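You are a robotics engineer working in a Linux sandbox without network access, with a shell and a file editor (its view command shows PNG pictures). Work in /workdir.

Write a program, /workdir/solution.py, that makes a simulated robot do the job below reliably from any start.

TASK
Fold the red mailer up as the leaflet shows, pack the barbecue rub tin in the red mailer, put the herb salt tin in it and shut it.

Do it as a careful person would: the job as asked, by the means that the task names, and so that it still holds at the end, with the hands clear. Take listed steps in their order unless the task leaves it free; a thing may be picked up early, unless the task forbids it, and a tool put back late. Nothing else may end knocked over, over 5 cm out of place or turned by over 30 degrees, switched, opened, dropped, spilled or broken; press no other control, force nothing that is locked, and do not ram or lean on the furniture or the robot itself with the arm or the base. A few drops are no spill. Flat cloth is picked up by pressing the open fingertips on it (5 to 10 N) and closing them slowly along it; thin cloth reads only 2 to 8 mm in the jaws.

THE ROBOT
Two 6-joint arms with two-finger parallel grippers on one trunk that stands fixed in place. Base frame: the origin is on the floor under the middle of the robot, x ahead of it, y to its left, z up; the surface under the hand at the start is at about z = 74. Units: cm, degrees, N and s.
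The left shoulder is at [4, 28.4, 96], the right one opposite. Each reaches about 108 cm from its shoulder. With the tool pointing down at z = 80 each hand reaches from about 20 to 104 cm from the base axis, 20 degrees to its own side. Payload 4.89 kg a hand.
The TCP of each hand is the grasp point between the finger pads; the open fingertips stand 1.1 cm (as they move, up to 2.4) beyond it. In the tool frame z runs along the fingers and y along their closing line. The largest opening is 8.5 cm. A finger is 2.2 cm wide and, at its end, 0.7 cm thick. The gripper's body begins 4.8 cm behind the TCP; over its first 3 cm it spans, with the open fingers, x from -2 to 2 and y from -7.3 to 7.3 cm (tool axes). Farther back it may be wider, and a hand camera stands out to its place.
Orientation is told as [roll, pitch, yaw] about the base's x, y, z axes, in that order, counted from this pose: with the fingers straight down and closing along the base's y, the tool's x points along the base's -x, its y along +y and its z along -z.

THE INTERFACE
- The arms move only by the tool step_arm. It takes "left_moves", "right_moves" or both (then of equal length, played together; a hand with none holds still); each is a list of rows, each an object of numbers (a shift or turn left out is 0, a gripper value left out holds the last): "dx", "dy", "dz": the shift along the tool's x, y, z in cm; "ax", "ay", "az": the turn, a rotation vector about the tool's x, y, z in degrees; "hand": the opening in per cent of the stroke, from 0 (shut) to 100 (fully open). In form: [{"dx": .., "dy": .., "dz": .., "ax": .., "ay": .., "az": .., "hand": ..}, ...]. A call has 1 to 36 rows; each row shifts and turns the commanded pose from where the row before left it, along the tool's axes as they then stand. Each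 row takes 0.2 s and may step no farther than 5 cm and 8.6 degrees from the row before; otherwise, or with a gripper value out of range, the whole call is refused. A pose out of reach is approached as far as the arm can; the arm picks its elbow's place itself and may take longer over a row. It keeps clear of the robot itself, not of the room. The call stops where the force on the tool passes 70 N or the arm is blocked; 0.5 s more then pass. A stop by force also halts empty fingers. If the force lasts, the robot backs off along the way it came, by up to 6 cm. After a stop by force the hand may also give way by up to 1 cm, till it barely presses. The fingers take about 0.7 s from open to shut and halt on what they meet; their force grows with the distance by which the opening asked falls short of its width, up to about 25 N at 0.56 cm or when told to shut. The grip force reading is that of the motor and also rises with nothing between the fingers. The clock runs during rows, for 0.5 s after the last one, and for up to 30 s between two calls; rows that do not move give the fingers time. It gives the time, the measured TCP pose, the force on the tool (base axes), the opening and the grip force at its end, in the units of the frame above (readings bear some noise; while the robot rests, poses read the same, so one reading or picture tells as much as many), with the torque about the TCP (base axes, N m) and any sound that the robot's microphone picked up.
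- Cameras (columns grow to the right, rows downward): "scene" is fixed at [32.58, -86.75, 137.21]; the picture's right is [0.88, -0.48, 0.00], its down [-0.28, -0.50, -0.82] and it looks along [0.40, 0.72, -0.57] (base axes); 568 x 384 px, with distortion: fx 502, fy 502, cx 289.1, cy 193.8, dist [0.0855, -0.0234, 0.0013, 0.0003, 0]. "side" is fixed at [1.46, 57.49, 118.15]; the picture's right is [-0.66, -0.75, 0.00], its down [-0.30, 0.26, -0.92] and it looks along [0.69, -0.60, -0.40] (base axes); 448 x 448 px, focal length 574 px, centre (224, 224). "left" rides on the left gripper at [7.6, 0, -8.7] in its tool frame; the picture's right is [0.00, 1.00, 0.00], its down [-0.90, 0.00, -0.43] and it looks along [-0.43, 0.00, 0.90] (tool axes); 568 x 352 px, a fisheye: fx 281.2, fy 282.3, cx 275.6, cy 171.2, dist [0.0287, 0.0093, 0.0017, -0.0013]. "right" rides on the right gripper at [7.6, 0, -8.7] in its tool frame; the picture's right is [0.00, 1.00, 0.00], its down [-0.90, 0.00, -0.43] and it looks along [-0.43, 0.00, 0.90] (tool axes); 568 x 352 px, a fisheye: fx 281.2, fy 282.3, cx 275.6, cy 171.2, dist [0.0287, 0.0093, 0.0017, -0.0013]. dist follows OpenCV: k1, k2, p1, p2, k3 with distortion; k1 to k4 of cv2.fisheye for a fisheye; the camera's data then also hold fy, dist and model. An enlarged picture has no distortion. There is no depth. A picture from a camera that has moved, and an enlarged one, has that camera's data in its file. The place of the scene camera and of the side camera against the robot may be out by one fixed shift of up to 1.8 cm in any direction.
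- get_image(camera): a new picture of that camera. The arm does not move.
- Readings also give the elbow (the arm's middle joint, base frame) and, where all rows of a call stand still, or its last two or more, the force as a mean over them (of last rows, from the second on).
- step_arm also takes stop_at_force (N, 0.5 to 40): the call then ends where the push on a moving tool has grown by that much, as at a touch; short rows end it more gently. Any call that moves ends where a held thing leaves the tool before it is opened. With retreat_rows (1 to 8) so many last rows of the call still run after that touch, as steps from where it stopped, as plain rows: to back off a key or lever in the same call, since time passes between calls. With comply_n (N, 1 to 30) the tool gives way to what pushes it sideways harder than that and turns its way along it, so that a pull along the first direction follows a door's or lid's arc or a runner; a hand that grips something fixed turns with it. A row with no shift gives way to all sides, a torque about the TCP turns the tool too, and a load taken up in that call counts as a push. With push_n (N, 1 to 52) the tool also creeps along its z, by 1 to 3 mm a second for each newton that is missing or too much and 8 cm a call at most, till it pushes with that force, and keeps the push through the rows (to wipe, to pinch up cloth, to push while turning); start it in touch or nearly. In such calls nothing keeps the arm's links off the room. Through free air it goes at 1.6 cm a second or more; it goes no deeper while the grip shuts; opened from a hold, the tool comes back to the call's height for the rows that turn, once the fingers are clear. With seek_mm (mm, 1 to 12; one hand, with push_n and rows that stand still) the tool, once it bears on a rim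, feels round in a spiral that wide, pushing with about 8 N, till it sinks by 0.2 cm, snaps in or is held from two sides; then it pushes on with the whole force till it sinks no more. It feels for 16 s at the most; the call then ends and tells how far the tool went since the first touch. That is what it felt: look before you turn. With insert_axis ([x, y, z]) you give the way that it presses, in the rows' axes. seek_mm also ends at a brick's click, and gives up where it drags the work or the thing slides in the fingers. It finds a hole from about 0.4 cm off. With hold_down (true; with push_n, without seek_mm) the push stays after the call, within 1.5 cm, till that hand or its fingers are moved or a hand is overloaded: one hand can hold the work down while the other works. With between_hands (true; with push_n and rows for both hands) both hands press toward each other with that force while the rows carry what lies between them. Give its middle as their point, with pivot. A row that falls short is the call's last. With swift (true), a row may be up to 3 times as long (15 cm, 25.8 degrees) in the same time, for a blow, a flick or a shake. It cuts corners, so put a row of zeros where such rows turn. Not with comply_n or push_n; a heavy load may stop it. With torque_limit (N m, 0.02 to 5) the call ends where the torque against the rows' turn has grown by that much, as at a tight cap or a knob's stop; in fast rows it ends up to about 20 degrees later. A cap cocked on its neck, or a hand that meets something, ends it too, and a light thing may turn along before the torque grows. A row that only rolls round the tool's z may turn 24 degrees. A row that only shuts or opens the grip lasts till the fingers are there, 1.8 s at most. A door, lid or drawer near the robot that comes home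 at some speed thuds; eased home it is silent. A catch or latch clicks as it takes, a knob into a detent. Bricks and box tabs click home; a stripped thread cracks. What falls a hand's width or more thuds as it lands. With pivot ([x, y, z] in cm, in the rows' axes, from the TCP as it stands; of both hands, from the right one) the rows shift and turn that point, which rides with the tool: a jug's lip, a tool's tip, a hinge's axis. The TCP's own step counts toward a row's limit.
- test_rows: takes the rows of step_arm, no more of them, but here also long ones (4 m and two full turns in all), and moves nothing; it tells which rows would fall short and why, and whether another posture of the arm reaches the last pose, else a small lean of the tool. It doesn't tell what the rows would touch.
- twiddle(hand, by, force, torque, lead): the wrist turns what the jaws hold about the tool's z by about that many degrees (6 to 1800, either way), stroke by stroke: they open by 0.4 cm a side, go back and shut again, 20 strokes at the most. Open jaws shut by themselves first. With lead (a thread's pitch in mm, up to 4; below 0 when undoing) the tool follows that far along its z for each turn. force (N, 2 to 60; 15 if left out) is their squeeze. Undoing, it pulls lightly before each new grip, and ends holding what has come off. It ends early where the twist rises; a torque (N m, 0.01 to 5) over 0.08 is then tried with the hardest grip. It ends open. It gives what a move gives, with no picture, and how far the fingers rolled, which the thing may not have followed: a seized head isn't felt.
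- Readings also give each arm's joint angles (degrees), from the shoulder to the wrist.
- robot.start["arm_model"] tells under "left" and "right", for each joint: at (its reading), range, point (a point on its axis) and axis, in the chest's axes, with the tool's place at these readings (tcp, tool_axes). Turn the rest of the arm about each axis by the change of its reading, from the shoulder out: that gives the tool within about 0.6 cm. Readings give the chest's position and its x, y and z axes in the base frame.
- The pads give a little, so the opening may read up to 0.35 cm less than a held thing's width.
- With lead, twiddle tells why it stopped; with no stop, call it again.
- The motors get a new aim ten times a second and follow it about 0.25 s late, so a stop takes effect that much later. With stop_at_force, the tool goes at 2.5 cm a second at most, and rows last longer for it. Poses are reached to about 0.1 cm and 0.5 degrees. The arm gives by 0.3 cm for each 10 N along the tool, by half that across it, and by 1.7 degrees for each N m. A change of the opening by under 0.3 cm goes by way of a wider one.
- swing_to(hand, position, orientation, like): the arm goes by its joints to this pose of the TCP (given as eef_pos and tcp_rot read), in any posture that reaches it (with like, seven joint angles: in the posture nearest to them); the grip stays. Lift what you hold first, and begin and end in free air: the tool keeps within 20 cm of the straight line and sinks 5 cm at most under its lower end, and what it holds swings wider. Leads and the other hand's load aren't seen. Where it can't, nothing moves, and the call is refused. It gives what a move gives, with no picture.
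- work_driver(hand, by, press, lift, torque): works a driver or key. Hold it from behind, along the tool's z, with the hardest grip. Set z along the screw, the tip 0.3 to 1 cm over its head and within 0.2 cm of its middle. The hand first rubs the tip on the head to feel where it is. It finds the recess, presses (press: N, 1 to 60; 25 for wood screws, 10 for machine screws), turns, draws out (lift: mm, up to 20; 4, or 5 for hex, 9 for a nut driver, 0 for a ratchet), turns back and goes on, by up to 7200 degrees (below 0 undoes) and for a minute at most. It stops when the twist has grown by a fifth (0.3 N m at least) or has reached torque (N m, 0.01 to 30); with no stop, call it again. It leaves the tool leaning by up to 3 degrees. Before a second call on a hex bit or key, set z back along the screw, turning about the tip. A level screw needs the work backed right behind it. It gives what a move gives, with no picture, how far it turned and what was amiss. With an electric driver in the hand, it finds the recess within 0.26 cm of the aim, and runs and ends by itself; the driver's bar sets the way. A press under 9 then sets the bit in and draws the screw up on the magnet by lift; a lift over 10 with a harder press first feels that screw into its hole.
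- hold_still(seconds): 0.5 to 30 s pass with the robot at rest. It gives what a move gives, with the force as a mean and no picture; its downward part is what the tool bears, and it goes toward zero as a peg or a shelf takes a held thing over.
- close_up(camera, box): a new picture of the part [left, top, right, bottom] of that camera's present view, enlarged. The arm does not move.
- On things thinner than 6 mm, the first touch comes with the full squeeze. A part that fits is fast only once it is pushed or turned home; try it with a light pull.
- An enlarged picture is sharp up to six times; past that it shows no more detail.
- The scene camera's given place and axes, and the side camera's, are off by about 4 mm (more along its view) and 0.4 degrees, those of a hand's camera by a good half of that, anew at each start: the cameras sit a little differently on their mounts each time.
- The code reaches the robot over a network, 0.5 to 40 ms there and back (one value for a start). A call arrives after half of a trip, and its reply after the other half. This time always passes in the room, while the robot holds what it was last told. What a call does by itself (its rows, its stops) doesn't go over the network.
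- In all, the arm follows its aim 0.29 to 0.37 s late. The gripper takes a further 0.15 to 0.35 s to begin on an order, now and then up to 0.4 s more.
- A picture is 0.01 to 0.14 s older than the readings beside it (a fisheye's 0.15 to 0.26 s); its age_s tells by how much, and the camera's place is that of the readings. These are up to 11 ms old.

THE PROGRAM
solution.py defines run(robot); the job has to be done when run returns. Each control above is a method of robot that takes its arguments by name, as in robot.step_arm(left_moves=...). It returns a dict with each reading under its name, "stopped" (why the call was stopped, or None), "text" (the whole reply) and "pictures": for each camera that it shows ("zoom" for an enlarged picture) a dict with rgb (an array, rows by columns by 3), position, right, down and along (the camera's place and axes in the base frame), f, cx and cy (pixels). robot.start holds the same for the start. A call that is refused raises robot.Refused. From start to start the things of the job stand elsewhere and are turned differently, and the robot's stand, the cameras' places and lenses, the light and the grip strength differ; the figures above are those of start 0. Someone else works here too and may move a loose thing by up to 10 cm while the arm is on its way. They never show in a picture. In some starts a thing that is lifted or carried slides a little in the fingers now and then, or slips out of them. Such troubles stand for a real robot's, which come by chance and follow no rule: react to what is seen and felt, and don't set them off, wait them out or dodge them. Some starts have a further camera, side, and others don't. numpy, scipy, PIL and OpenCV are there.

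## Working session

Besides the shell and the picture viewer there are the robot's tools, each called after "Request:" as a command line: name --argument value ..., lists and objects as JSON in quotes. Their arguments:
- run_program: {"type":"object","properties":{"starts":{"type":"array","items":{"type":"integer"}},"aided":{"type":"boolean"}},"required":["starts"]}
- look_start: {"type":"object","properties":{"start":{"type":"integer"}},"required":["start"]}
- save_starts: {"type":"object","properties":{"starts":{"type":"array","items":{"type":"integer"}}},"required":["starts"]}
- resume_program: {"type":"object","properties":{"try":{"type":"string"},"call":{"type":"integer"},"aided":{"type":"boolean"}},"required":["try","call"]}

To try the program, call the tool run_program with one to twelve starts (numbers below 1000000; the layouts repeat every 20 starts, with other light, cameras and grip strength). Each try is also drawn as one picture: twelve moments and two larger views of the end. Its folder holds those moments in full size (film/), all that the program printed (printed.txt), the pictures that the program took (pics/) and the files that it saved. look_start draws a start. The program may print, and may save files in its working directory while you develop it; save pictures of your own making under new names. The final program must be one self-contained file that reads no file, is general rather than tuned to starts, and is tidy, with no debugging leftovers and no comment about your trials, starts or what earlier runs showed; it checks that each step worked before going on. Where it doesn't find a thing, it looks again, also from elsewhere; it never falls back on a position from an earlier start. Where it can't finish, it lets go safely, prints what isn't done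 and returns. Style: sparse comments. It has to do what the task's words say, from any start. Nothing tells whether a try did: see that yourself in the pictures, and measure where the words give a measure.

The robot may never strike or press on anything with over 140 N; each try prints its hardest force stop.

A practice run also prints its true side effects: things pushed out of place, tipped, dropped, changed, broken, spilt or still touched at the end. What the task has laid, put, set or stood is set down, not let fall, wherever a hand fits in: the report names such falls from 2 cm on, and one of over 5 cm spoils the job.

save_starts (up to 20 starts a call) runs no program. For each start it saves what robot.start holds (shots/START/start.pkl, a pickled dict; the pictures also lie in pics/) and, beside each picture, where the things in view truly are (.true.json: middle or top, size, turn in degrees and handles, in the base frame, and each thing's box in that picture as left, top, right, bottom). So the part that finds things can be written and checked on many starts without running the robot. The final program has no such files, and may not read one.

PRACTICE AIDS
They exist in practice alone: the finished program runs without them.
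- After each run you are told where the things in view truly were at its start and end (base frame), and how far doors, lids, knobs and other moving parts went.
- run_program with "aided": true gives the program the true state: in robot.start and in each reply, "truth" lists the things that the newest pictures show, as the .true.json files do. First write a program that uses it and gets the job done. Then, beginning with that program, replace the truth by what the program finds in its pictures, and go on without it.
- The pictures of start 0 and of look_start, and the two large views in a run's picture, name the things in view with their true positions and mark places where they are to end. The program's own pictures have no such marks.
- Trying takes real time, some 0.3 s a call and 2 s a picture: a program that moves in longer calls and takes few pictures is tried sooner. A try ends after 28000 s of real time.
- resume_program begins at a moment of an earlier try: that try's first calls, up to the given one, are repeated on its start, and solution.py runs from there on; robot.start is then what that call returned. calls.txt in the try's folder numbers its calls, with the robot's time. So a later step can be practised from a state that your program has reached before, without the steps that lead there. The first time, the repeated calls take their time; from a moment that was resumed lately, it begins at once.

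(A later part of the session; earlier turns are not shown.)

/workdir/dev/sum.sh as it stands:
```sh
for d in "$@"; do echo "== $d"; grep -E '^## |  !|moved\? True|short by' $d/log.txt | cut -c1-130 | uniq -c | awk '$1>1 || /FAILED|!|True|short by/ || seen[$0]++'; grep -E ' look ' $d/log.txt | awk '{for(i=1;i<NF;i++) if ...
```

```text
truly, at the start (base frame, cm): red mailer middle [62.6, -5.7, 74.1], turned -28.0 degrees; barbecue rub tin middle [62.9, 39.2, 74.9], turned -59.0 degrees; red mailer inside top [62.8, -5.4, 74.3], turned -28.0 degrees; herb salt tin middle [64.2, -31.6, 74.9], turned 95.0 degrees; red mailer right front ear middle [69.5, -19.3, 74.1], turned to -0.0 degrees (shut 90.0, open 0.0); red mailer left lid wing middle [60.7, 15.1, 74.1], turned to 0.0 degrees (shut 90.0, open 0.0); red mailer tuck flap middle [74.8, 16.9, 74.1], turned to -0.0 degrees (shut 90.0, open 0.0); red mailer lid middle [70.8, 9.6, 74.1], turned to -0.0 degrees (shut 90.0, open 0.0); red mailer front wall middle [58.4, -13.5, 74.1], turned to 0.0 degrees (shut 90.0, open 0.0); red mailer left back ear middle [55.7, 7.8, 74.1], turned to 0.0 degrees (shut 90.0, open 0.0); red mailer right outer wall middle [74.5, -12.1, 74.1], turned to -0.0 degrees (shut 90.0, open 0.0); red mailer right wall top middle [77.5, -13.8, 74.1], turned to 0.0 degrees (shut 90.0, open 0.0); red mailer back wall middle [66.8, 2.0, 74.1], turned to -0.0 degrees (shut 90.0, open 0.0); red mailer right inner wall middle [80.6, -15.4, 74.1], turned to 0.0 degrees (shut 90.0, open 0.0); red mailer right lid wing middle [81.0, 4.2, 74.1], turned to 0.0 degrees (shut 90.0, open 0.0); red mailer left outer wall middle [50.7, 0.7, 74.1], turned to -0.0 degrees (shut 90.0, open 0.0)
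truly, at the end (base frame, cm): red mailer middle [57.9, 0.6, 74.1], turned -91.0 degrees; barbecue rub tin middle [57.8, 6.2, 75.2], turned 0.0 degrees; red mailer inside top [58.3, 0.6, 74.3], turned -91.0 degrees; herb salt tin middle [57.6, -1.6, 75.2], turned 179.0 degrees; red mailer left wall top middle [58.0, 10.6, 80.5], turned to 86.6 degrees (shut 90.0, open 0.0); red mailer right wall top middle [57.8, -9.5, 80.5], turned to 85.7 degrees (shut 90.0, open 0.0); red mailer left lid wing middle [58.0, 9.8, 78.0], turned to 89.0 degrees (shut 90.0, open 0.0); red mailer left outer wall middle [58.0, 10.9, 77.3], turned to 89.6 degrees (shut 90.0, open 0.0); red mailer left back ear middle [61.1, 10.5, 77.1], turned to 89.5 degrees (shut 90.0, open 0.0); red mailer right lid wing middle [57.8, -8.7, 78.0], turned to 89.0 degrees (shut 90.0, open 0.0); red mailer left inner wall middle [58.0, 10.2, 77.4], turned to 92.7 degrees (shut 90.0, open 0.0); red mailer right outer wall middle [57.8, -9.8, 77.3], turned to 89.6 degrees (shut 90.0, open 0.0); red mailer right back ear middle [60.8, -9.5, 77.1], turned to 89.5 degrees (shut 90.0, open 0.0); red mailer right inner wall middle [57.8, -9.1, 77.4], turned to 93.7 degrees (shut 90.0, open 0.0); red mailer left front ear middle [54.8, 10.6, 77.2], turned to 89.5 degrees (shut 90.0, open 0.0); red mailer right front ear middle [54.6, -9.4, 77.2], turned to 89.5 degrees (shut 90.0, open 0.0)
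truly, parts that move: red mailer right front ear turns from 90 (shut) to 0 (open) degrees: -0 at the start, -50.4 to 152.7 on the way, 89.5 at the end; red mailer left lid wing turns from 90 (shut) to 0 (open) degrees: 0 at the start, 0 to 146.4 on the way, 89 at the end; red mailer tuck flap turns from 90 (shut) to 0 (open) degrees: -0 at the start, -22.1 to 120.5 on the way, 89.9 at the end; red mailer lid turns from 90 (shut) to 0 (open) degrees: -0 at the start, -45.3 to 89.7 on the way, 89.7 at the end; red mailer front wall turns from 90 (shut) to 0 (open) degrees: 0 at the start, 0 to 152.5 on the way, 88.8 at the end; red mailer left back ear turns from 90 (shut) to 0 (open) degrees: 0 at the start, -14 to 151.3 on the way, 89.5 at the end; red mailer right outer wall turns from 90 (shut) to 0 (open) degrees: -0 at the start, -0.5 to 90.4 on the way, 89.6 at the end; red mailer right wall top turns from 90 (shut) to 0 (open) degrees: 0 at the start, 0 to 99.3 on the way, 85.7 at the end
Both tins are packed and the mailer is shut.

start 35: the program ran to its end; ended at 630 s after 288 calls; force stops 0; side effects: none; picture: runs/040_start35/film.png
truly, at the start (base frame, cm): red mailer middle [57.6, 13.2, 74.1], turned -52.0 degrees; barbecue rub tin middle [72.4, 50.3, 74.9], turned 1.0 degrees; red mailer inside top [57.9, 13.5, 74.3], turned -52.0 degrees; herb salt tin middle [66.0, -36.6, 74.9], turned -179.0 degrees; red mailer left lid wing middle [64.2, 33.1, 74.1], turned to 0.0 degrees (shut 90.0, open 0.0); red mailer right front ear middle [58.5, -1.9, 74.1], turned to -0.0 degrees (shut 90.0, open 0.0); red mailer left back ear middle [56.7, 28.4, 74.1], turned to 0.0 degrees (shut 90.0, open 0.0); red mailer left outer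 wall middle [49.2, 23.8, 74.1], turned to -0.0 degrees (shut 90.0, open 0.0); red mailer left wall top middle [47.1, 26.6, 74.1], turned to 0.0 degrees (shut 90.0, open 0.0); red mailer lid middle [71.3, 24.0, 74.1], turned to -0.0 degrees (shut 90.0, open 0.0); red mailer left inner wall middle [45.0, 29.3, 74.1], turned to 0.0 degrees (shut 90.0, open 0.0); red mailer right inner wall middle [70.2, -2.8, 74.1], turned to 0.0 degrees (shut 90.0, open 0.0); red mailer back wall middle [64.5, 18.7, 74.1], turned to -0.0 degrees (shut 90.0, open 0.0); red mailer right wall top middle [68.1, -0.1, 74.1], turned to 0.0 degrees (shut 90.0, open 0.0); red mailer right outer wall middle [65.9, 2.6, 74.1], turned to -0.0 degrees (shut 90.0, open 0.0); red mailer tuck flap middle [77.8, 29.1, 74.1], turned to -0.0 degrees (shut 90.0, open 0.0)
truly, at the end (base frame, cm): red mailer middle [59.7, 0.8, 74.1], turned -101.0 degrees; barbecue rub tin middle [61.1, 6.2, 75.2], turned -12.0 degrees; red mailer inside top [60.1, 0.7, 74.3], turned -101.0 degrees; herb salt tin middle [59.3, -1.8, 75.2], turned 170.0 degrees; red mailer left wall top middle [61.6, 10.6, 80.5], turned to 80.5 degrees (shut 90.0, open 0.0); red mailer right wall top middle [57.7, -9.0, 80.5], turned to 81.1 degrees (shut 90.0, open 0.0); red mailer left lid wing middle [61.5, 9.8, 78.0], turned to 89.0 degrees (shut 90.0, open 0.0); red mailer left outer wall middle [61.7, 10.9, 77.3], turned to 89.6 degrees (shut 90.0, open 0.0); red mailer left inner wall middle [61.6, 10.2, 77.5], turned to 98.8 degrees (shut 90.0, open 0.0); red mailer left front ear middle [58.5, 11.2, 77.2], turned to 89.5 degrees (shut 90.0, open 0.0); red mailer left back ear middle [64.7, 10.0, 77.1], turned to 89.5 degrees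 (shut 90.0, open 0.0); red mailer right lid wing middle [57.9, -8.3, 78.0], turned to 89.0 degrees (shut 90.0, open 0.0); red mailer right back ear middle [60.7, -9.6, 77.1], turned to 89.5 degrees (shut 90.0, open 0.0); red mailer right outer wall middle [57.7, -9.4, 77.3], turned to 89.6 degrees (shut 90.0, open 0.0); red mailer right inner wall middle [57.8, -8.7, 77.5], turned to 98.1 degrees (shut 90.0, open 0.0); red mailer lid middle [59.7, 0.8, 80.3], turned to 89.9 degrees (shut 90.0, open 0.0)
truly, parts that move: red mailer left lid wing turns from 90 (shut) to 0 (open) degrees: 0 at the start, -0.2 to 146.3 on the way, 89 at the end; red mailer right front ear turns from 90 (shut) to 0 (open) degrees: -0 at the start, -42.2 to 152.7 on the way, 89.5 at the end; red mailer left back ear turns from 90 (shut) to 0 (open) degrees: 0 at the start, -22.2 to 151.7 on the way, 89.5 at the end; red mailer left outer wall turns from 90 (shut) to 0 (open) degrees: -0 at the start, -0.1 to 90.5 on the way, 89.6 at the end; red mailer left wall top turns from 90 (shut) to 0 (open) degrees: 0 at the start, -0.1 to 97.6 on the way, 80.5 at the end; red mailer lid turns from 90 (shut) to 0 (open) degrees: -0 at the start, -48.4 to 89.9 on the way, 89.9 at the end; red mailer left inner wall turns from 90 (shut) to 0 (open) degrees: 0 at the start, -0.1 to 109.3 on the way, 98.8 at the end; red mailer right inner wall turns from 90 (shut) to 0 (open) degrees: 0 at the start, 0 to 107.6 on the way, 98.1 at the end
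Both tins are packed and the mailer is shut.

start 36: the program ran to its end; ended at 604 s after 294 calls; force stops 0; side effects: none; picture: runs/040_start36/film.png
truly, at the start (base frame, cm): red mailer middle [61.2, -2.6, 74.1], turned -12.0 degrees; barbecue rub tin middle [54.3, 35.2, 74.9], turned -110.0 degrees; red mailer inside top [61.3, -2.2, 74.3], turned -12.0 degrees; herb salt tin middle [48.7, -37.8, 74.9], turned -135.0 degrees; red mailer tuck flap middle [66.8, 22.6, 74.1], turned to -0.0 degrees (shut 90.0, open 0.0); red mailer left lid wing middle [53.7, 17.0, 74.1], turned to 0.0 degrees (shut 90.0, open 0.0); red mailer lid middle [65.0, 14.5, 74.1], turned to -0.0 degrees (shut 90.0, open 0.0); red mailer front wall middle [59.3, -11.1, 74.1], turned to 0.0 degrees (shut 90.0, open 0.0); red mailer left back ear middle [50.9, 8.6, 74.1], turned to 0.0 degrees (shut 90.0, open 0.0); red mailer back wall middle [63.1, 6.1, 74.1], turned to -0.0 degrees (shut 90.0, open 0.0); red mailer right lid wing middle [76.2, 12.0, 74.1], turned to 0.0 degrees (shut 90.0, open 0.0); red mailer right front ear middle [71.5, -13.7, 74.1], turned to -0.0 degrees (shut 90.0, open 0.0); red mailer left front ear middle [47.1, -8.3, 74.1], turned to -0.0 degrees (shut 90.0, open 0.0); red mailer right back ear middle [75.3, 3.2, 74.1], turned to 0.0 degrees (shut 90.0, open 0.0); red mailer left outer wall middle [48.0, 0.4, 74.1], turned to -0.0 degrees (shut 90.0, open 0.0); red mailer left wall top middle [44.6, 1.1, 74.1], turned to 0.0 degrees (shut 90.0, open 0.0)
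truly, at the end (base frame, cm): red mailer middle [57.8, -0.7, 74.1], turned -90.0 degrees; barbecue rub tin middle [57.4, 4.8, 75.2], turned -179.0 degrees; red mailer inside top [58.2, -0.7, 74.3], turned -90.0 degrees; herb salt tin middle [57.7, -3.2, 75.2], turned 180.0 degrees; red mailer left wall top middle [57.8, 9.3, 80.5], turned to 86.0 degrees (shut 90.0, open 0.0); red mailer right wall top middle [57.8, -10.7, 80.5], turned to 85.5 degrees (shut 90.0, open 0.0); red mailer left lid wing middle [57.8, 8.5, 78.0], turned to 89.0 degrees (shut 90.0, open 0.0); red mailer right lid wing middle [57.8, -10.0, 78.0], turned to 89.0 degrees (shut 90.0, open 0.0); red mailer left outer wall middle [57.8, 9.6, 77.3], turned to 89.6 degrees (shut 90.0, open 0.0); red mailer left back ear middle [60.8, 9.3, 77.1], turned to 89.5 degrees (shut 90.0, open 0.0); red mailer left inner wall middle [57.8, 8.9, 77.4], turned to 93.4 degrees (shut 90.0, open 0.0); red mailer right outer wall middle [57.8, -11.1, 77.3], turned to 89.6 degrees (shut 90.0, open 0.0); red mailer right back ear middle [60.9, -10.7, 77.1], turned to 89.5 degrees (shut 90.0, open 0.0); red mailer right inner wall middle [57.8, -10.4, 77.4], turned to 93.8 degrees (shut 90.0, open 0.0); red mailer left front ear middle [54.6, 9.3, 77.2], turned to 89.5 degrees (shut 90.0, open 0.0); red mailer right front ear middle [54.6, -10.7, 77.2], turned to 89.5 degrees (shut 90.0, open 0.0)
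truly, parts that move: red mailer tuck flap turns from 90 (shut) to 0 (open) degrees: -0 at the start, -25.3 to 111.7 on the way, 89.8 at the end; red mailer left lid wing turns from 90 (shut) to 0 (open) degrees: 0 at the start, -0.1 to 147.1 on the way, 89 at the end; red mailer lid turns from 90 (shut) to 0 (open) degrees: -0 at the start, -48.9 to 89.8 on the way, 89.8 at the end; red mailer front wall turns from 90 (shut) to 0 (open) degrees: 0 at the start, 0 to 153.8 on the way, 88.8 at the end; red mailer left back ear turns from 90 (shut) to 0 (open) degrees: 0 at the start, -12.5 to 152.4 on the way, 89.5 at the end; red mailer back wall turns from 90 (shut) to 0 (open) degrees: -0 at the start, -0.1 to 140.9 on the way, 91.2 at the end; red mailer right lid wing turns from 90 (shut) to 0 (open) degrees: 0 at the start, -0.1 to 148.2 on the way, 89 at the end; red mailer right front ear turns from 90 (shut) to 0 (open) degrees: -0 at the start, -54.9 to 152.3 on the way, 89.5 at the end
Both tins are packed and the mailer is shut.

start 39: the program ran to its end; ended at 635 s after 304 calls; force stops 0; side effects: none; picture: runs/040_start39/film.png
truly, at the start (base frame, cm): red mailer middle [76.3, -1.4, 74.1], turned 168.0 degrees; barbecue rub tin middle [80.9, 21.3, 74.9], turned 43.0 degrees; red mailer inside top [76.2, -1.8, 74.3], turned 168.0 degrees; herb salt tin middle [69.8, -41.1, 74.9], turned 72.0 degrees; red mailer right lid wing middle [61.4, -16.1, 74.1], turned to 0.0 degrees (shut 90.0, open 0.0); red mailer tuck flap middle [70.9, -26.6, 74.1], turned to -0.0 degrees (shut 90.0, open 0.0); red mailer right front ear middle [65.9, 9.7, 74.1], turned to -0.0 degrees (shut 90.0, open 0.0); red mailer lid middle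 [72.6, -18.5, 74.1], turned to -0.0 degrees (shut 90.0, open 0.0); red mailer right back ear middle [62.3, -7.3, 74.1], turned to 0.0 degrees (shut 90.0, open 0.0); red mailer front wall middle [78.1, 7.2, 74.1], turned to 0.0 degrees (shut 90.0, open 0.0); red mailer back wall middle [74.5, -10.0, 74.1], turned to -0.0 degrees (shut 90.0, open 0.0); red mailer right outer wall middle [63.1, 1.4, 74.1], turned to -0.0 degrees (shut 90.0, open 0.0); red mailer right wall top middle [59.7, 2.2, 74.1], turned to 0.0 degrees (shut 90.0, open 0.0); red mailer right inner wall middle [56.3, 2.9, 74.1], turned to 0.0 degrees (shut 90.0, open 0.0); red mailer left lid wing middle [83.9, -20.9, 74.1], turned to 0.0 degrees (shut 90.0, open 0.0); red mailer left back ear middle [86.7, -12.5, 74.1], turned to 0.0 degrees (shut 90.0, open 0.0)
truly, at the end (base frame, cm): red mailer middle [61.8, 0.6, 74.1], turned -87.0 degrees; barbecue rub tin middle [61.4, 6.2, 75.2], turned 4.0 degrees; red mailer inside top [62.2, 0.6, 74.3], turned -87.0 degrees; herb salt tin middle [61.9, -1.9, 75.2], turned 3.0 degrees; red mailer right wall top middle [62.3, -9.4, 80.5], turned to 85.4 degrees (shut 90.0, open 0.0); red mailer left wall top middle [61.3, 10.6, 80.5], turned to 85.5 degrees (shut 90.0, open 0.0); red mailer right lid wing middle [62.3, -8.6, 78.0], turned to 89.0 degrees (shut 90.0, open 0.0); red mailer left lid wing middle [61.4, 9.9, 78.0], turned to 89.0 degrees (shut 90.0, open 0.0); red mailer right outer wall middle [62.4, -9.7, 77.3], turned to 89.6 degrees (shut 90.0, open 0.0); red mailer left back ear middle [64.4, 10.8, 77.1], turned to 89.5 degrees (shut 90.0, open 0.0); red mailer left outer wall middle [61.3, 11.0, 77.3], turned to 89.6 degrees (shut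 90.0, open 0.0); red mailer right inner wall middle [62.3, -9.0, 77.4], turned to 93.9 degrees (shut 90.0, open 0.0); red mailer right back ear middle [65.4, -9.2, 77.1], turned to 89.5 degrees (shut 90.0, open 0.0); red mailer left inner wall middle [61.4, 10.3, 77.4], turned to 93.8 degrees (shut 90.0, open 0.0); red mailer right front ear middle [59.1, -9.5, 77.2], turned to 89.5 degrees (shut 90.0, open 0.0); red mailer left front ear middle [58.1, 10.5, 77.2], turned to 89.5 degrees (shut 90.0, open 0.0)
truly, parts that move: red mailer right lid wing turns from 90 (shut) to 0 (open) degrees: 0 at the start, -0.3 to 149.5 on the way, 89 at the end; red mailer tuck flap turns from 90 (shut) to 0 (open) degrees: -0 at the start, -25.9 to 110.5 on the way, 89.1 at the end; red mailer right front ear turns from 90 (shut) to 0 (open) degrees: -0 at the start, -47.8 to 152.3 on the way, 89.5 at the end; red mailer lid turns from 90 (shut) to 0 (open) degrees: -0 at the start, -48.9 to 90.4 on the way, 90.4 at the end; red mailer right back ear turns from 90 (shut) to 0 (open) degrees: 0 at the start, -20.2 to 151.6 on the way, 89.5 at the end; red mailer front wall turns from 90 (shut) to 0 (open) degrees: 0 at the start, 0 to 151.9 on the way, 88.1 at the end; red mailer back wall turns from 90 (shut) to 0 (open) degrees: -0 at the start, -0.1 to 143.7 on the way, 91.2 at the end; red mailer right outer wall turns from 90 (shut) to 0 (open) degrees: -0 at the start, -0.1 to 90.4 on the way, 89.6 at the end
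Both tins are packed and the mailer is shut.
```

```bash
cd /workdir; mkdir -p dev/ok40; cp dev/m0.py dev/v.py dev/j.py dev/ok40/; sh dev/sum.sh runs/040_* | cut -c1-170; for d in runs/040_*; do tail -1 $d/log.txt | cut -c1-130; done
```

```text
== runs/040_start22
      1   ! 205 stopped in row 11 (left hand): the held thing left the tool; the commanded pose is now the measured one
      1 ## FAILED Failed('stopped in row 11 (left hand): the held thing left the tool; the commanded pose is now the measured one')
      1 ## pack the barbecue rub tin
max mis 0.013
== runs/040_start23
      1   ! 284 stopped in row 9 (right hand): the held thing left the tool; the commanded pose is now the measured one
max mis 0.013
== runs/040_start24
      2 ## lay the blank out
max mis 0.016
== runs/040_start25
      1 ## FAILED Failed('no tin between the fingers')
      1 ## move the barbecue rub tin aside
      1   ! 179 stopped in row 3 (left hand): the held thing left the tool; the commanded pose is now the measured one
      1   ! 304 stopped in row 9 (right hand): the held thing left the tool; the commanded pose is now the measured one
max mis 0.015
== runs/040_start27
      2 ## lay the blank out
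max mis 0.022
== runs/040_start29
      2 ## lay the blank out
max mis 0.021
== runs/040_start30
      2 ## lay the blank out
max mis 0.024
== runs/040_start32
max mis 0.013
== runs/040_start33
      2 ## lay the blank out
max mis 0.029
== runs/040_start35
      2 ## lay the blank out
      1   ! 279 stopped in row 5 (right hand): the held thing left the tool; the commanded pose is now the measured one
max mis 0.025
== runs/040_start36
max mis 0.014
== runs/040_start39
      2 ## lay the blank out
      1   ! 295 stopped in row 5 (right hand): the held thing left the tool; the commanded pose is now the measured one
max mis 0.011
# 310 look 1.1s mis 0.005 [53.12  0.19] -91.3 err [ 0.33 -0.21] -0.3 f=88(88) b=96(91) l=89(90) t=89(90) Lfe=90(90) Lbe=98(90) Lw=
# 295 look 1.6s mis 0.005 [59.31 -0.31] -90.9 err [ 0.51 -0.11] 0.1 f=88(89) b=96(91) l=91(89) t=89(90) Lfe=90(90) Lbe=90(90) Lw=8
# 302 look 1.2s mis 0.005 [61.75 -0.31] -90.8 err [-0.05 -0.11] -0.8 f=93(89) b=93(91) l=96(90) t=89(89) Lfe=90(90) Lbe=96(90) Lw=
# 315 look 1.2s mis 0.007 [57.06 -0.56] -91.5 err [-0.34 -0.26] -0.5 f=99(88) b=90(91) l=94(91) t=89(88) Lfe=90(90) Lbe=99(90) Lw=
# 306 look 1.7s mis 0.005 [58.69 -0.75] -91.3 err [ 0.29 -0.25] -0.3 f=90(89) b=94(91) l=92(90) t=89(89) Lfe=90(90) Lbe=93(90) Lw=
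# 302 look 1.9s mis 0.005 [60.  0.] -90.4 err [-0.1 -0.3] 0.6 f=92(88) b=92(91) l=92(90) t=89(90) Lfe=90(90) Lbe=102(90) Lw=92(89)
# 299 look 1.1s mis 0.005 [57.56 -0.25] -89.2 err [-0.04 -0.25] -0.2 f=92(88) b=92(91) l=90(90) t=89(90) Lfe=90(90) Lbe=97(90) Lw=
# 285 look 1.1s mis 0.005 [57.31 -1.25] -91.1 err [-0.09 -0.35] -0.1 f=90(88) b=93(91) l=91(90) t=89(90) Lfe=90(90) Lbe=90(90) Lw=
# 302 look 1.0s mis 0.006 [57.88  0.44] -90.4 err [-0.02 -0.16] 0.6 f=90(89) b=94(91) l=92(90) t=89(90) Lfe=90(90) Lbe=100(90) Lw=
# 288 look 1.0s mis 0.004 [59.69  0.69] -101.4 err [-0.01 -0.11] -0.4 f=92(89) b=93(91) l=92(90) t=89(90) Lfe=90(90) Lbe=98(90) Lw
# 294 look 1.5s mis 0.004 [57.88 -0.81] -88.9 err [ 0.08 -0.11] 1.1 f=95(89) b=92(91) l=89(90) t=90(90) Lfe=90(90) Lbe=94(90) Lw=9
# 304 look 1.4s mis 0.005 [61.62  0.44] -87.6 err [-0.17 -0.16] -0.6 f=93(88) b=91(91) l=86(90) t=88(89) Lfe=90(90) Lbe=91(90) Lw=
```

View /workdir/runs/040_start25/film.png

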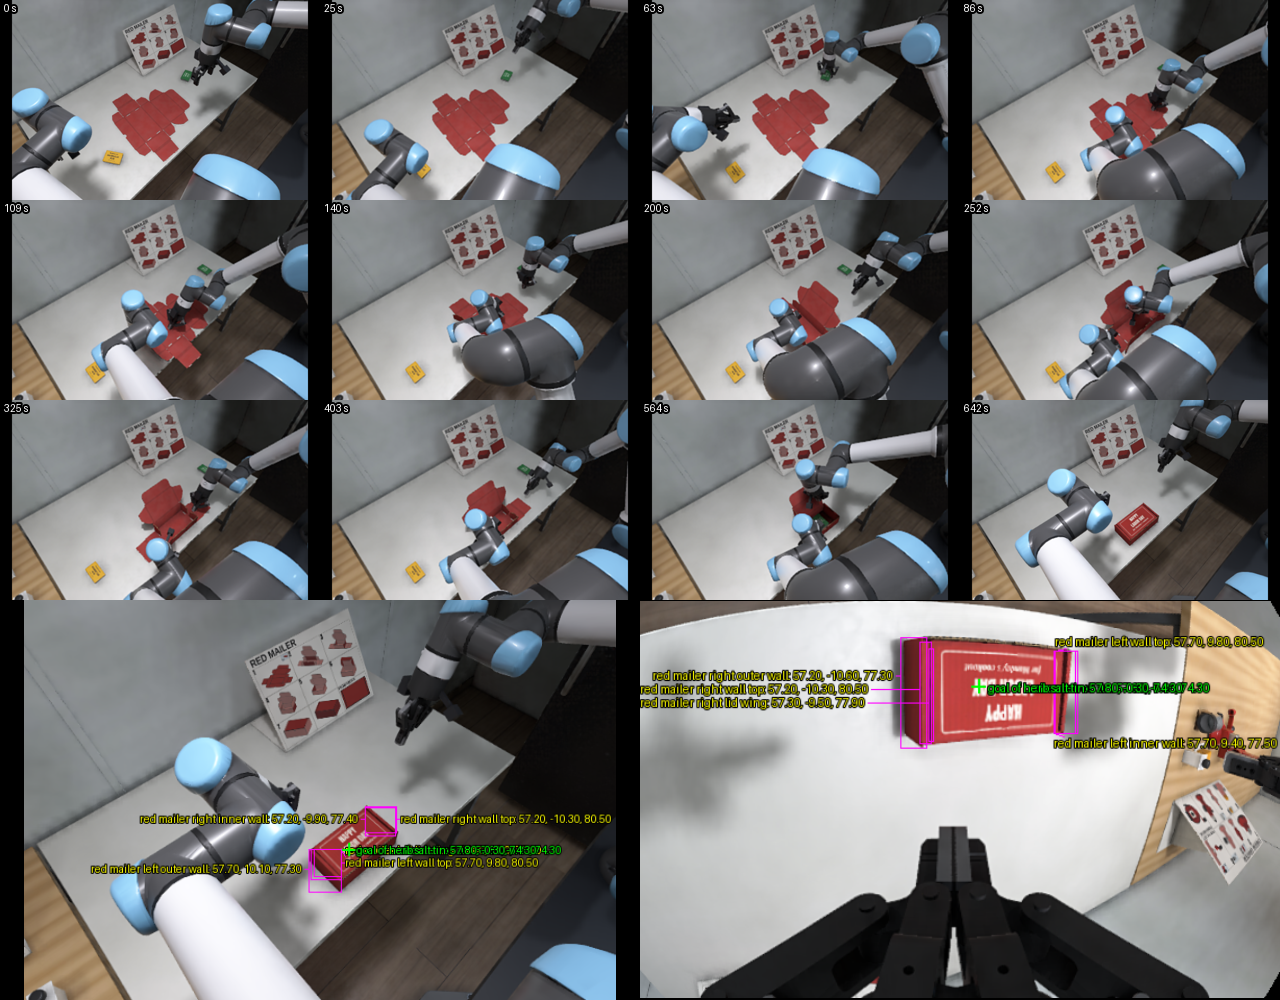

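```bash
cd /workdir; for s in 25 24 35 22; do echo == $s; grep -E "side_wall|heard" runs/040_start$s/log.txt | grep -E "[LR][ti]=|heard" | cut -c1-170 | tail -24 | grep -vE "t=(-?[0-9]|[1-5][0-9])\.[0-9] " ; done; grep -E "Lt=|Li=" runs/040_start25/log.txt | grep -v '^#' | tail -4 | cut -c1-170
```

```text
== 25
 178 371s side_wall:746<act:1064  Lt=65.1 Li=50.7 l5.73[0 5 4] r0.27[ 2 -3 10]
 179 372s side_wall:747<act:1064 (57.5, -0.1, -91.0) b=91.3 Li=69.3 l3.65[-1  3  2] r0.27[ 1 -4  1]
 180 374s side_wall:747<act:1064 (57.5, 0.0, -91.0) Lo=86.7 Lt=67.7 Li=62.3 l5.02 r0.27
 181 376s side_wall:748<act:1064 (57.4, 0.0, -91.0) Lo=90.1 Lt=79.2 Li=76.7 l3.56[0 1 3] r0.27
 182 378s side_wall:751<act:1064 (57.4, -0.1, -90.0) Lt=69.2 Li=110.9 l0.94 r0.27
 187 387s side_wall:753<act:1064  Lt=80.0 Li=100.3 l1.01[-6  6 21] r0.27[ 2 -2  3]
  * 187 heard: click, click
 205 418s side_wall:746<act:1064 (57.4, -0.1, -90.0) Rt=99.4 Ri=13.7 l0.28 r5.53[-1 -1  3]
 206 419s side_wall:747<act:1064 (57.3, -0.2, -91.0) Ri=36.8 l0.34[-4 -2  9] r3.57[1 4 1]
 207 421s side_wall:748<act:1064 (57.4, -0.1, -91.0) Ri=58.2 l0.28 r3.57
 208 423s side_wall:751<act:1064 (57.5, -0.1, -91.0) f=88.3 Rt=69.8 Ri=110.3 l0.28[ 1 -3  3] r0.90[0 2 4]
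 209 425s side_wall:752<act:1064  Rt=75.1 Ri=105.1 l0.28[ 0 -2  2] r0.94[-2  3  7]
 210 427s side_wall:753<act:1064 (57.4, -0.1, -91.0) Rt=84.8 Ri=95.6 l0.28[ 1 -2  3] r0.94[-1  1 23]
  * 210 heard: click, click
 211 429s side_wall:759<act:1064 (57.5, -0.1, -91.0) Ri=94.4 l0.28[-2  0  5] r2.99
== 24
 170 386s side_wall:746<act:1064 (61.4, -0.2, -89.0) Lt=99.3 Li=14.8 l5.53 r0.30
 171 388s side_wall:747<act:1064 (61.5, 0.0, -89.0) Li=36.4 l3.57[ 0 -3  1] r0.31[0 3 1]
 172 390s side_wall:748<act:1064 (61.7, 0.0, -90.0) Li=57.3 l3.57 r0.29
 173 392s side_wall:751<act:1064 (61.7, -0.1, -90.0) Lt=72.1 Li=108.1 l0.92[-1  2  2] r0.29
 175 396s side_wall:753<act:1064  Lt=81.0 Li=99.4 l0.99[ 2  4 21] r0.29
  * 175 heard: click, click
 176 398s side_wall:759<act:1064 (61.7, 0.0, -90.0) Li=98.0 l3.01 r0.29
 193 428s side_wall:746<act:1064  f=88.5 Rt=99.4 Ri=14.6 l0.28 r5.56
 194 430s side_wall:747<act:1064 (61.5, -0.1, -91.0) Ri=37.2 l0.35[ 2 -3 -1] r3.55
 195 432s side_wall:748<act:1064 (61.5, 0.0, -90.0) Ri=58.3 l0.29[-4  1  6] r3.55
 196 434s side_wall:751<act:1064 (61.6, 0.0, -90.0) Rt=73.0 Ri=107.2 l0.29[0 2 6] r0.95[-7  1 11]
 198 438s side_wall:753<act:1064  Rt=80.9 Ri=99.5 l0.29 r0.96[-2 -1 19]
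  * 198 heard: click, click
 199 441s side_wall:759<act:1064  Ri=98.1 l0.29 r3.02
== 35
 155 351s side_wall:746<act:1064 (57.4, -0.2, -91.0) b=85.0 Lfe=90.4 Lbe=89.9 Lt=94.8 Li=22.6 l5.49 r0.29
 156 352s side_wall:747<act:1064 (57.7, 0.0, -92.0) Lt=96.0 Li=43.7 Rbe=88.0 l3.55 r0.32
 157 354s side_wall:748<act:1064 (57.8, 0.0, -93.0) Lt=97.6 Li=60.3 l3.55 r0.29
 158 357s side_wall:751<act:1064 (57.7, -0.1, -93.0) b=86.4 Lt=70.8 Li=109.3 l0.93[-3  4  3] r0.29[ 3 -4  0]
 159 359s side_wall:752<act:1064 (57.7, 0.0, -93.0) Lt=73.1 Li=107.1 l1.03[-3  4  4] r0.29[ 2 -3  0]
 160 361s side_wall:753<act:1064  Lt=79.9 Li=100.4 l1.03[-4  3 21] r0.29[ 3 -3  0]
  * 160 heard: click, click
 161 364s side_wall:759<act:1064 (57.6, 0.1, -93.0) Li=99.2 l2.97 r0.29
 178 393s side_wall:746<act:1064 (59.0, 0.6, -101.0) f=88.2 Rt=99.2 Ri=15.2 l0.30 r5.52
 179 395s side_wall:747<act:1064 (59.0, 0.5, -102.0) Ri=37.2 l0.33 r3.57
 180 396s side_wall:748<act:1064 (59.0, 0.6, -101.0) Ri=55.9 l0.33 r3.57[0 0 4]
 181 399s side_wall:751<act:1064 (59.1, 0.6, -101.0) Rt=72.5 Ri=107.6 l0.29 r0.94[ 0 -1  6]
 183 404s side_wall:753<act:1064 (59.0, 0.7, -101.0) Rt=80.6 Ri=99.7 l0.29 r0.96[-2 -2 18]
  * 183 heard: click, click
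 184 406s side_wall:759<act:1064 (59.0, 0.6, -101.0) Ri=98.4 l0.29 r3.00
== 22
 162 341s side_wall:746<act:1064 (52.2, 0.1, -89.0) Lt=99.3 Li=14.8 l5.52 r0.29
 163 342s side_wall:747<act:1064 (52.3, 0.2, -90.0) Li=37.9 l3.54[-1 -3  0] r0.34[-1  3  0]
 164 344s side_wall:748<act:1064 (52.4, 0.2, -91.0) Li=58.1 Rbe=89.7 l3.54 r0.27
 165 346s side_wall:751<act:1064 (52.5, 0.2, -91.0) Lt=71.3 Li=108.8 l0.95[0 1 4] r0.27
 166 348s side_wall:752<act:1064 (52.4, 0.2, -91.0) Lt=75.8 Li=104.4 l0.95[-1  0  3] r0.27
 167 350s side_wall:753<act:1064  Lt=85.3 Li=95.1 l0.95[-1  1 21] r0.27
  * 167 heard: click, click
 168 352s side_wall:759<act:1064  Li=93.9 l2.99 r0.27
 185 380s side_wall:746<act:1064 (52.3, 0.2, -91.0) Rt=99.4 Ri=14.0 l0.28 r5.55
 186 381s side_wall:747<act:1064 (52.3, 0.1, -91.0) Ri=37.7 l0.31[ 0 -4 -1] r3.52[0 3 1]
 187 383s side_wall:748<act:1064  Ri=58.3 l0.31 r3.47
 188 385s side_wall:751<act:1064 (52.3, 0.2, -91.0) f=88.4 Rt=69.8 Ri=110.3 l0.30 r0.92[1 1 6]
 189 387s side_wall:752<act:1064  Rt=75.8 Ri=104.5 l0.30 r0.94[-1  0  5]
 190 389s side_wall:753<act:1064  Rt=83.5 Ri=96.9 l0.30 r0.94[-4  2 20]
  * 190 heard: click, click
 191 391s side_wall:759<act:1064  Ri=95.3 l0.30 r2.97
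 181 376s side_wall:748<act:1064 (57.4, 0.0, -91.0) Lo=90.1 Lt=79.2 Li=76.7 l3.56[0 1 3] r0.27
 182 378s side_wall:751<act:1064 (57.4, -0.1, -90.0) Lt=69.2 Li=110.9 l0.94 r0.27
 187 387s side_wall:753<act:1064  Lt=80.0 Li=100.3 l1.01[-6  6 21] r0.27[ 2 -2  3]
 265 527s wing:879<act:1064 (57.5, -0.4, -90.0) b=91.2 l=-13.6 t=-3.1 Lw=95.3 Lt=78.8 l0.28[3 2 1] r0.29[-1 -4  6]
```

```bash
cd /workdir; grep -B14 -A22 "FAILED" runs/040_start22/log.txt | cut -c1-170; echo; grep -B14 -A6 "FAILED" runs/040_start25/log.txt | cut -c1-170
```

```text
 193 394s withdraw:518<side_wall:761   l2.99 r2.97
 194 395s withdraw:519<side_wall:761   l2.99 r2.97
 195 399s views_from:432<look:470   l0.02 r0.00
# 197 look 1.3s mis 0.006 [52.25  0.  ] -90.8 err [-0.05 -0.2 ] 0.2 f=92(88) b=87(89) l=-22(-27) t=-6(2) Lfe=90(90) Lbe=98(90) Lo=91(90) Lt=90(85) Li=90(94) Rfe=90(90) Rb
## pack the barbecue rub tin
 198 404s pick:774<pack:840   l8.36 r0.00
# 199 tin barb [57.7 44. ] 0 err [-0. -0.] 0
 200 406s pick:774<pack:840   l8.36 r0.00
# 201 tin barb [57.7 44. ] 180 err [ 0. -0.] 0
 202 407s pick:786<pack:840   l8.36 r0.00
 203 408s pick:787<pack:840   l8.36 r0.00
 204 410s pick:789<pack:840   l5.39 r0.00
 205 413s carry:804<pack:844   l0.01 r0.00
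  ! 205 stopped in row 11 (left hand): the held thing left the tool; the commanded pose is now the measured one
## FAILED Failed('stopped in row 11 (left hand): the held thing left the tool; the commanded pose is now the measured one')
 206 415s withdraw:518<back_off:525   l1.51 r0.00
 207 416s withdraw:519<back_off:525   l1.51 r0.00
 208 419s views_from:432<overview:436   l8.48 r8.50
# 210 tin barb [53.37 29.04] 3 err [-0.03  0.04] 1
 211 422s views_from:432<look:470   l0.02 r0.00
# 213 look 1.0s mis 0.006 [52.25  0.12] -90.8 err [-0.05 -0.08] 0.2 f=92(88) b=87(89) l=-22(-27) t=-6(2) Lfe=90(90) Lbe=98(90) Lo=91(90) Lt=90(85) Li=90(94) Rfe=90(90) Rb
## pack the barbecue rub tin
 214 426s pick:774<pack:840   l8.36 r0.00
# 215 tin barb [53.25 29.04] 2 err [-0.15  0.04] -0
 216 427s pick:774<pack:840   l8.36 r0.00
# 217 tin barb [53.24 29.06] 2 err [-0.16  0.06] -0
 218 428s pick:786<pack:840   l8.36 r0.00
 219 430s pick:787<pack:840   l8.36 r0.00
 220 432s pick:789<pack:840   l5.40 r0.00
 221 434s carry:804<pack:844   l5.40 r0.00
# 222 moved? False 0.12 0.001
 223 438s carry:804<pack:848   l5.40 r0.00
 224 440s set_down:799<pack:849   l5.40 r0.00
 225 442s set_down:800<pack:849   l6.40 r0.00
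 226 444s pack:852<act:1064   l0.00 r0.00
 227 445s pack:853<act:1064   l0.00 r0.00
 228 448s pack:854<act:1064   l0.00 r0.00

 6 7s views_from:432<overview:436   l8.51 r8.52
# 8 tin barb [66.2 34.1] 34 err [-0.1 -0.3] -1
# 8 tin herb [ 78.7  -31.46] 112 err [ 0.1  -0.06] 1
# table (np.float64(46.0), np.float64(-63.0), np.float64(58.5)) {'left': array([ 0.48, -0.45, -0.53]), 'right': array([ 0.24, -0.15, -0.32])}
# 8 survey mis 0.003 [71.34 11.35] 177.0 err [-0.06 -0.35] 0.0 
## move the barbecue rub tin aside
 9 12s pick:774<park:829   l8.51 r0.03
# 10 tin barb [66.21 34.01] 34 err [-0.09 -0.39] -1
 11 14s pick:774<park:829   l8.51 r0.03
# 12 tin barb [66.27 34.11] 34 err [-0.03 -0.29] -1
 13 15s pick:786<park:829   l8.51 r0.03
 14 17s pick:787<park:829   l8.51 r0.03
 15 19s pick:789<park:829   l5.40 r0.03
 16 22s carry:804<park:830   l0.00[ 1 -1  9] r0.03
## FAILED Failed('no tin between the fingers')
 17 24s withdraw:518<back_off:525   l1.50 r0.03
 18 25s withdraw:519<back_off:525   l1.50 r0.03
 19 28s views_from:432<overview:436   l8.53 r8.53
# 21 tin barb [65.9  40.94] 7 err [-0.3  -0.36] 1
 22 31s views_from:432<look:470   l0.00 r0.00
# 24 look 0.9s mis 0.005 [71.34 11.48] 176.6 err [-0.06 -0.22] -0.4 f=-2(0) b=4(-0) l=-6(-0) t=11(-0)
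```

```bash
cd /workdir; awk '/lock the left/{f=1} f{print} /lock the right/{exit}' runs/040_start25/log.txt | cut -c1-200; grep -B3 "lock the left" runs/040_start25/log.txt | cut -c1-260; echo; for d in runs/040_* runs/037_*; do echo -n "$d "; grep -E "side_wall:74[0-6]" $d/log.txt | grep -oE "[LR][oti]=[-0-9.]+" | tr '\n' ' ' | cut -c1-10 >/dev/null; grep -E "side_wall:746" $d/log.txt | grep -oE "[LR][ti]=[-0-9.]+" | tr '\n' ' '; echo -n " presses:"; grep -c "side_wall:753" $d/log.txt; done
```

```text
## lock the left side wall
 168 355s approach:494<clamp:721   l0.00 r3.47
# 169 moved? False 0.18 0.007
 170 356s clamp:722<side_wall:735   l0.00 r3.47
 171 358s pinch:508<clamp:723 (57.7, -0.1, -91.0)  l0.00 r0.27
 172 360s clamp:724<side_wall:735 (57.8, 0.1, -91.0) b=92.4 l0.00 r0.27[ 4  1 10]
 173 361s side_wall:737<act:1064 (57.6, 0.0, -91.0) Ro=5.8 l0.00 r0.27[2 1 9]
 174 362s side_wall:738<act:1064 (57.6, -0.1, -91.0) Lo=5.9 Lt=7.4 Li=7.0 l0.00[0 4 2] r0.27[ 2 -1  8]
 175 363s side_wall:739<act:1064 (57.5, 0.0, -91.0) Lo=14.9 Lt=8.9 Li=8.1 Ro=1.3 l0.00 r0.27[ 2 -2  8]
 176 366s side_wall:740<act:1064  Lo=90.4 Lt=33.7 Li=11.0 l0.00[0 3 1] r0.27[ 1 -2  8]
 177 368s side_wall:741<act:1064  Lt=22.2 Li=5.4 l5.48 r0.27[ 1 -3  8]
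 178 371s side_wall:746<act:1064  Lt=65.1 Li=50.7 l5.73[0 5 4] r0.27[ 2 -3 10]
 179 372s side_wall:747<act:1064 (57.5, -0.1, -91.0) b=91.3 Li=69.3 l3.65[-1  3  2] r0.27[ 1 -4  1]
  ! 179 stopped in row 3 (left hand): the held thing left the tool; the commanded pose is now the measured one
 180 374s side_wall:747<act:1064 (57.5, 0.0, -91.0) Lo=86.7 Lt=67.7 Li=62.3 l5.02 r0.27
 181 376s side_wall:748<act:1064 (57.4, 0.0, -91.0) Lo=90.1 Lt=79.2 Li=76.7 l3.56[0 1 3] r0.27
 182 378s side_wall:751<act:1064 (57.4, -0.1, -90.0) Lt=69.2 Li=110.9 l0.94 r0.27
 183 379s side_wall:752<act:1064 (57.5, -0.1, -91.0)  l0.93 r0.27[ 1 -2  4]
 184 381s side_wall:753<act:1064   l0.93[-5  5 22] r0.27[ 2 -2  2]
 185 384s side_wall:751<act:1064 (57.4, 0.0, -91.0) b=88.9 l0.93[-1  2  2] r0.27[ 1 -1  3]
 186 385s side_wall:752<act:1064   l0.99[-2  2  0] r0.27[ 1 -2  4]
 187 387s side_wall:753<act:1064  Lt=80.0 Li=100.3 l1.01[-6  6 21] r0.27[ 2 -2  3]
  * 187 heard: click, click
 188 389s side_wall:759<act:1064 (57.5, 0.0, -91.0)  l2.99[0 0 4] r0.27[ 0 -2  4]
 189 390s side_wall:760<act:1064 (57.4, 0.0, -91.0)  l2.99 r0.27[ 0 -2  3]
 190 392s withdraw:518<side_wall:761   l2.99 r3.01
 191 394s withdraw:519<side_wall:761   l2.99 r3.01
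 192 396s views_from:432<look:470   l0.00 r0.00
# 194 look 2.1s mis 0.008 [57.44 -0.25] -90.6 err [ 0.04 -0.25] 0.4 f=92(88) b=86(89) l=-18(-26) t=-6(2) Lfe=90(90) Lbe=99(90) Lo=89(90) Lt=90(79) Li=90(100) Rfe=90(90) Rbe=89(89)
## lock the right side wall
 164 346s withdraw:519<ear:692  l=-26.1 l1.99 r0.00[ 0 -4 14]
 165 351s views_from:432<look:470 (57.6, 0.1, -90.0)  l0.00 r0.00
# 167 look 1.4s mis 0.015 [57.62 -0.12] -89.8 err [ 0.02 -0.23] 0.2 f=99(88) b=67(78) l=-3(-26) t=-19(2) Lfe=90(90) Lbe=99(90) Rfe=90(90) Rbe=89(89)
## lock the left side wall

runs/040_start22 Lt=99.3 Li=14.8 Rt=99.4 Ri=14.0  presses:2
runs/040_start23 Lt=99.5 Li=15.3 Rt=99.5 Ri=15.8  presses:2
runs/040_start24 Lt=99.3 Li=14.8 Rt=99.4 Ri=14.6  presses:2
runs/040_start25 Lt=65.1 Li=50.7 Rt=99.4 Ri=13.7  presses:3
runs/040_start27 Lt=99.5 Li=14.2 Rt=99.3 Ri=14.4  presses:2
runs/040_start29 Lt=99.4 Li=15.8 Rt=99.4 Ri=13.4  presses:2
runs/040_start30 Lt=99.5 Li=14.9 Rt=99.5 Ri=15.8  presses:2
runs/040_start32 Lt=99.2 Li=14.0 Rt=99.3 Ri=15.6  presses:2
runs/040_start33 Lt=98.9 Li=14.6 Rt=99.3 Ri=16.7  presses:2
runs/040_start35 Lt=94.8 Li=22.6 Rt=99.2 Ri=15.2  presses:2
runs/040_start36 Lt=99.3 Li=14.6 Rt=99.5 Ri=15.7  presses:2
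runs/040_start39 Lt=99.4 Li=14.5 Rt=99.5 Ri=14.8  presses:2
runs/037_start0 Lt=98.1 Li=15.5 Rt=98.1 Ri=16.3  presses:2
runs/037_start1 Lt=99.4 Li=14.9 Rt=99.5 Ri=15.9  presses:2
runs/037_start11 Lt=99.4 Li=15.3 Rt=99.5 Ri=15.8  presses:2
runs/037_start14 Lt=99.3 Li=15.4 Rt=99.5 Ri=15.3  presses:2
runs/037_start6 Lt=99.4 Li=15.2 Rt=99.6 Ri=15.6  presses:2
runs/037_start8 Lt=99.3 Li=13.6 Rt=99.5 Ri=14.7  presses:2
```

```bash
cd /workdir; for d in runs/040_* runs/037_*; do echo -n "${d#runs/} "; grep -B1 "lock the left" $d/log.txt | head -1 | grep -oE " (f|b|l|t)=[-0-9]+\([-0-9]+\)| err \[[^]]*\]" | tr -d '\n'; echo -n " | held: "; awk '/lock the left/{f=1} f{print} /side_wall:74[78]/{if(f)exit}' $d/log.txt | grep -v '^#' | grep -oE " b=[-0-9.]+" | tr -d '\n'; echo -n " | ";  awk '/lock the left/{f=1} f{print} /side_wall:74[78]/{if(f)exit}' $d/log.txt | grep "clamp:72[34]" | tail -1 | grep -oE "r0\.[0-9]+.*"; done
```

```text
040_start22  err [-0.09 -0.01] f=93(88) b=78(80) l=-22(-27) t=-7(2) | held:  b=88.6 | r0.30
040_start23  err [ 0.16 -0.01] f=96(88) b=77(79) l=-22(-26) t=-2(1) | held:  b=89.1 | r0.28[1 0 3]
040_start24  err [-0.04  0.04] f=92(88) b=78(79) l=-25(-27) t=1(3) | held:  b=87.1 | r0.29
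040_start25  err [ 0.02 -0.23] f=99(88) b=67(78) l=-3(-26) t=-19(2) | held:  b=92.4 b=91.3 | r0.27[ 4  1 10]
040_start27  err [-0.01 -0.12] f=93(88) b=77(78) l=-23(-26) t=0(3) | held:  b=88.1 | r0.28
040_start29  err [-0.05 -0.08] f=94(88) b=73(75) l=-23(-26) | held:  b=88.2 | r0.28
040_start30  err [-0.05 -0.1 ] f=94(88) b=77(79) l=-21(-26) t=-6(3) | held:  b=88.9 | r0.26
040_start32  err [-0.14 -0.2 ] f=95(89) b=75(78) l=-18(-25) t=-4(2) | held:  b=90.4 | r0.29[0 1 3]
040_start33  err [-0.06 -0.02] f=89(86) b=78(78) l=-26(-24) t=-2(2) | held:  b=85.9 | r0.30
040_start35  err [ 0.02 -0.16] f=90(88) b=79(80) l=-26(-27) t=5(2) | held:  b=85.7 b=83.9 b=85.0 | r0.28
040_start36  err [ 0.08 -0.08] f=92(88) b=76(77) l=-23(-26) t=-2(2) | held:  b=87.6 | r0.28
040_start39  err [-0.21 -0.03] f=93(88) b=76(79) l=-23(-27) t=-0(3) | held:  b=89.4 | r0.29
037_start0  err [ 0.06 -0.12] f=93(88) b=79(78) l=-28(-26) t=4(2) | held:  b=85.6 | r0.29
037_start1  err [-0.06 -0.08] f=92(88) b=76(77) l=-23(-24) t=4(2) | held:  b=77.1 b=87.3 | r0.29
037_start11  err [0.09 0.09] f=91(87) b=78(79) l=-25(-26) t=4(2) | held:  b=87.6 | r0.29
037_start14  err [-0.1  -0.12] f=89(87) b=76(79) l=-18(-25) t=-4(3) | held:  b=79.1 b=89.8 | r0.27
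037_start6  err [-0.04 -0.06] f=93(88) b=77(78) l=-23(-26) t=-6(3) | held:  b=87.5 | r0.27
037_start8  err [-0.11 -0.19] f=91(88) b=76(79) l=-26(-28) t=7(2) | held:  b=78.7 b=88.2 | r0.29
```

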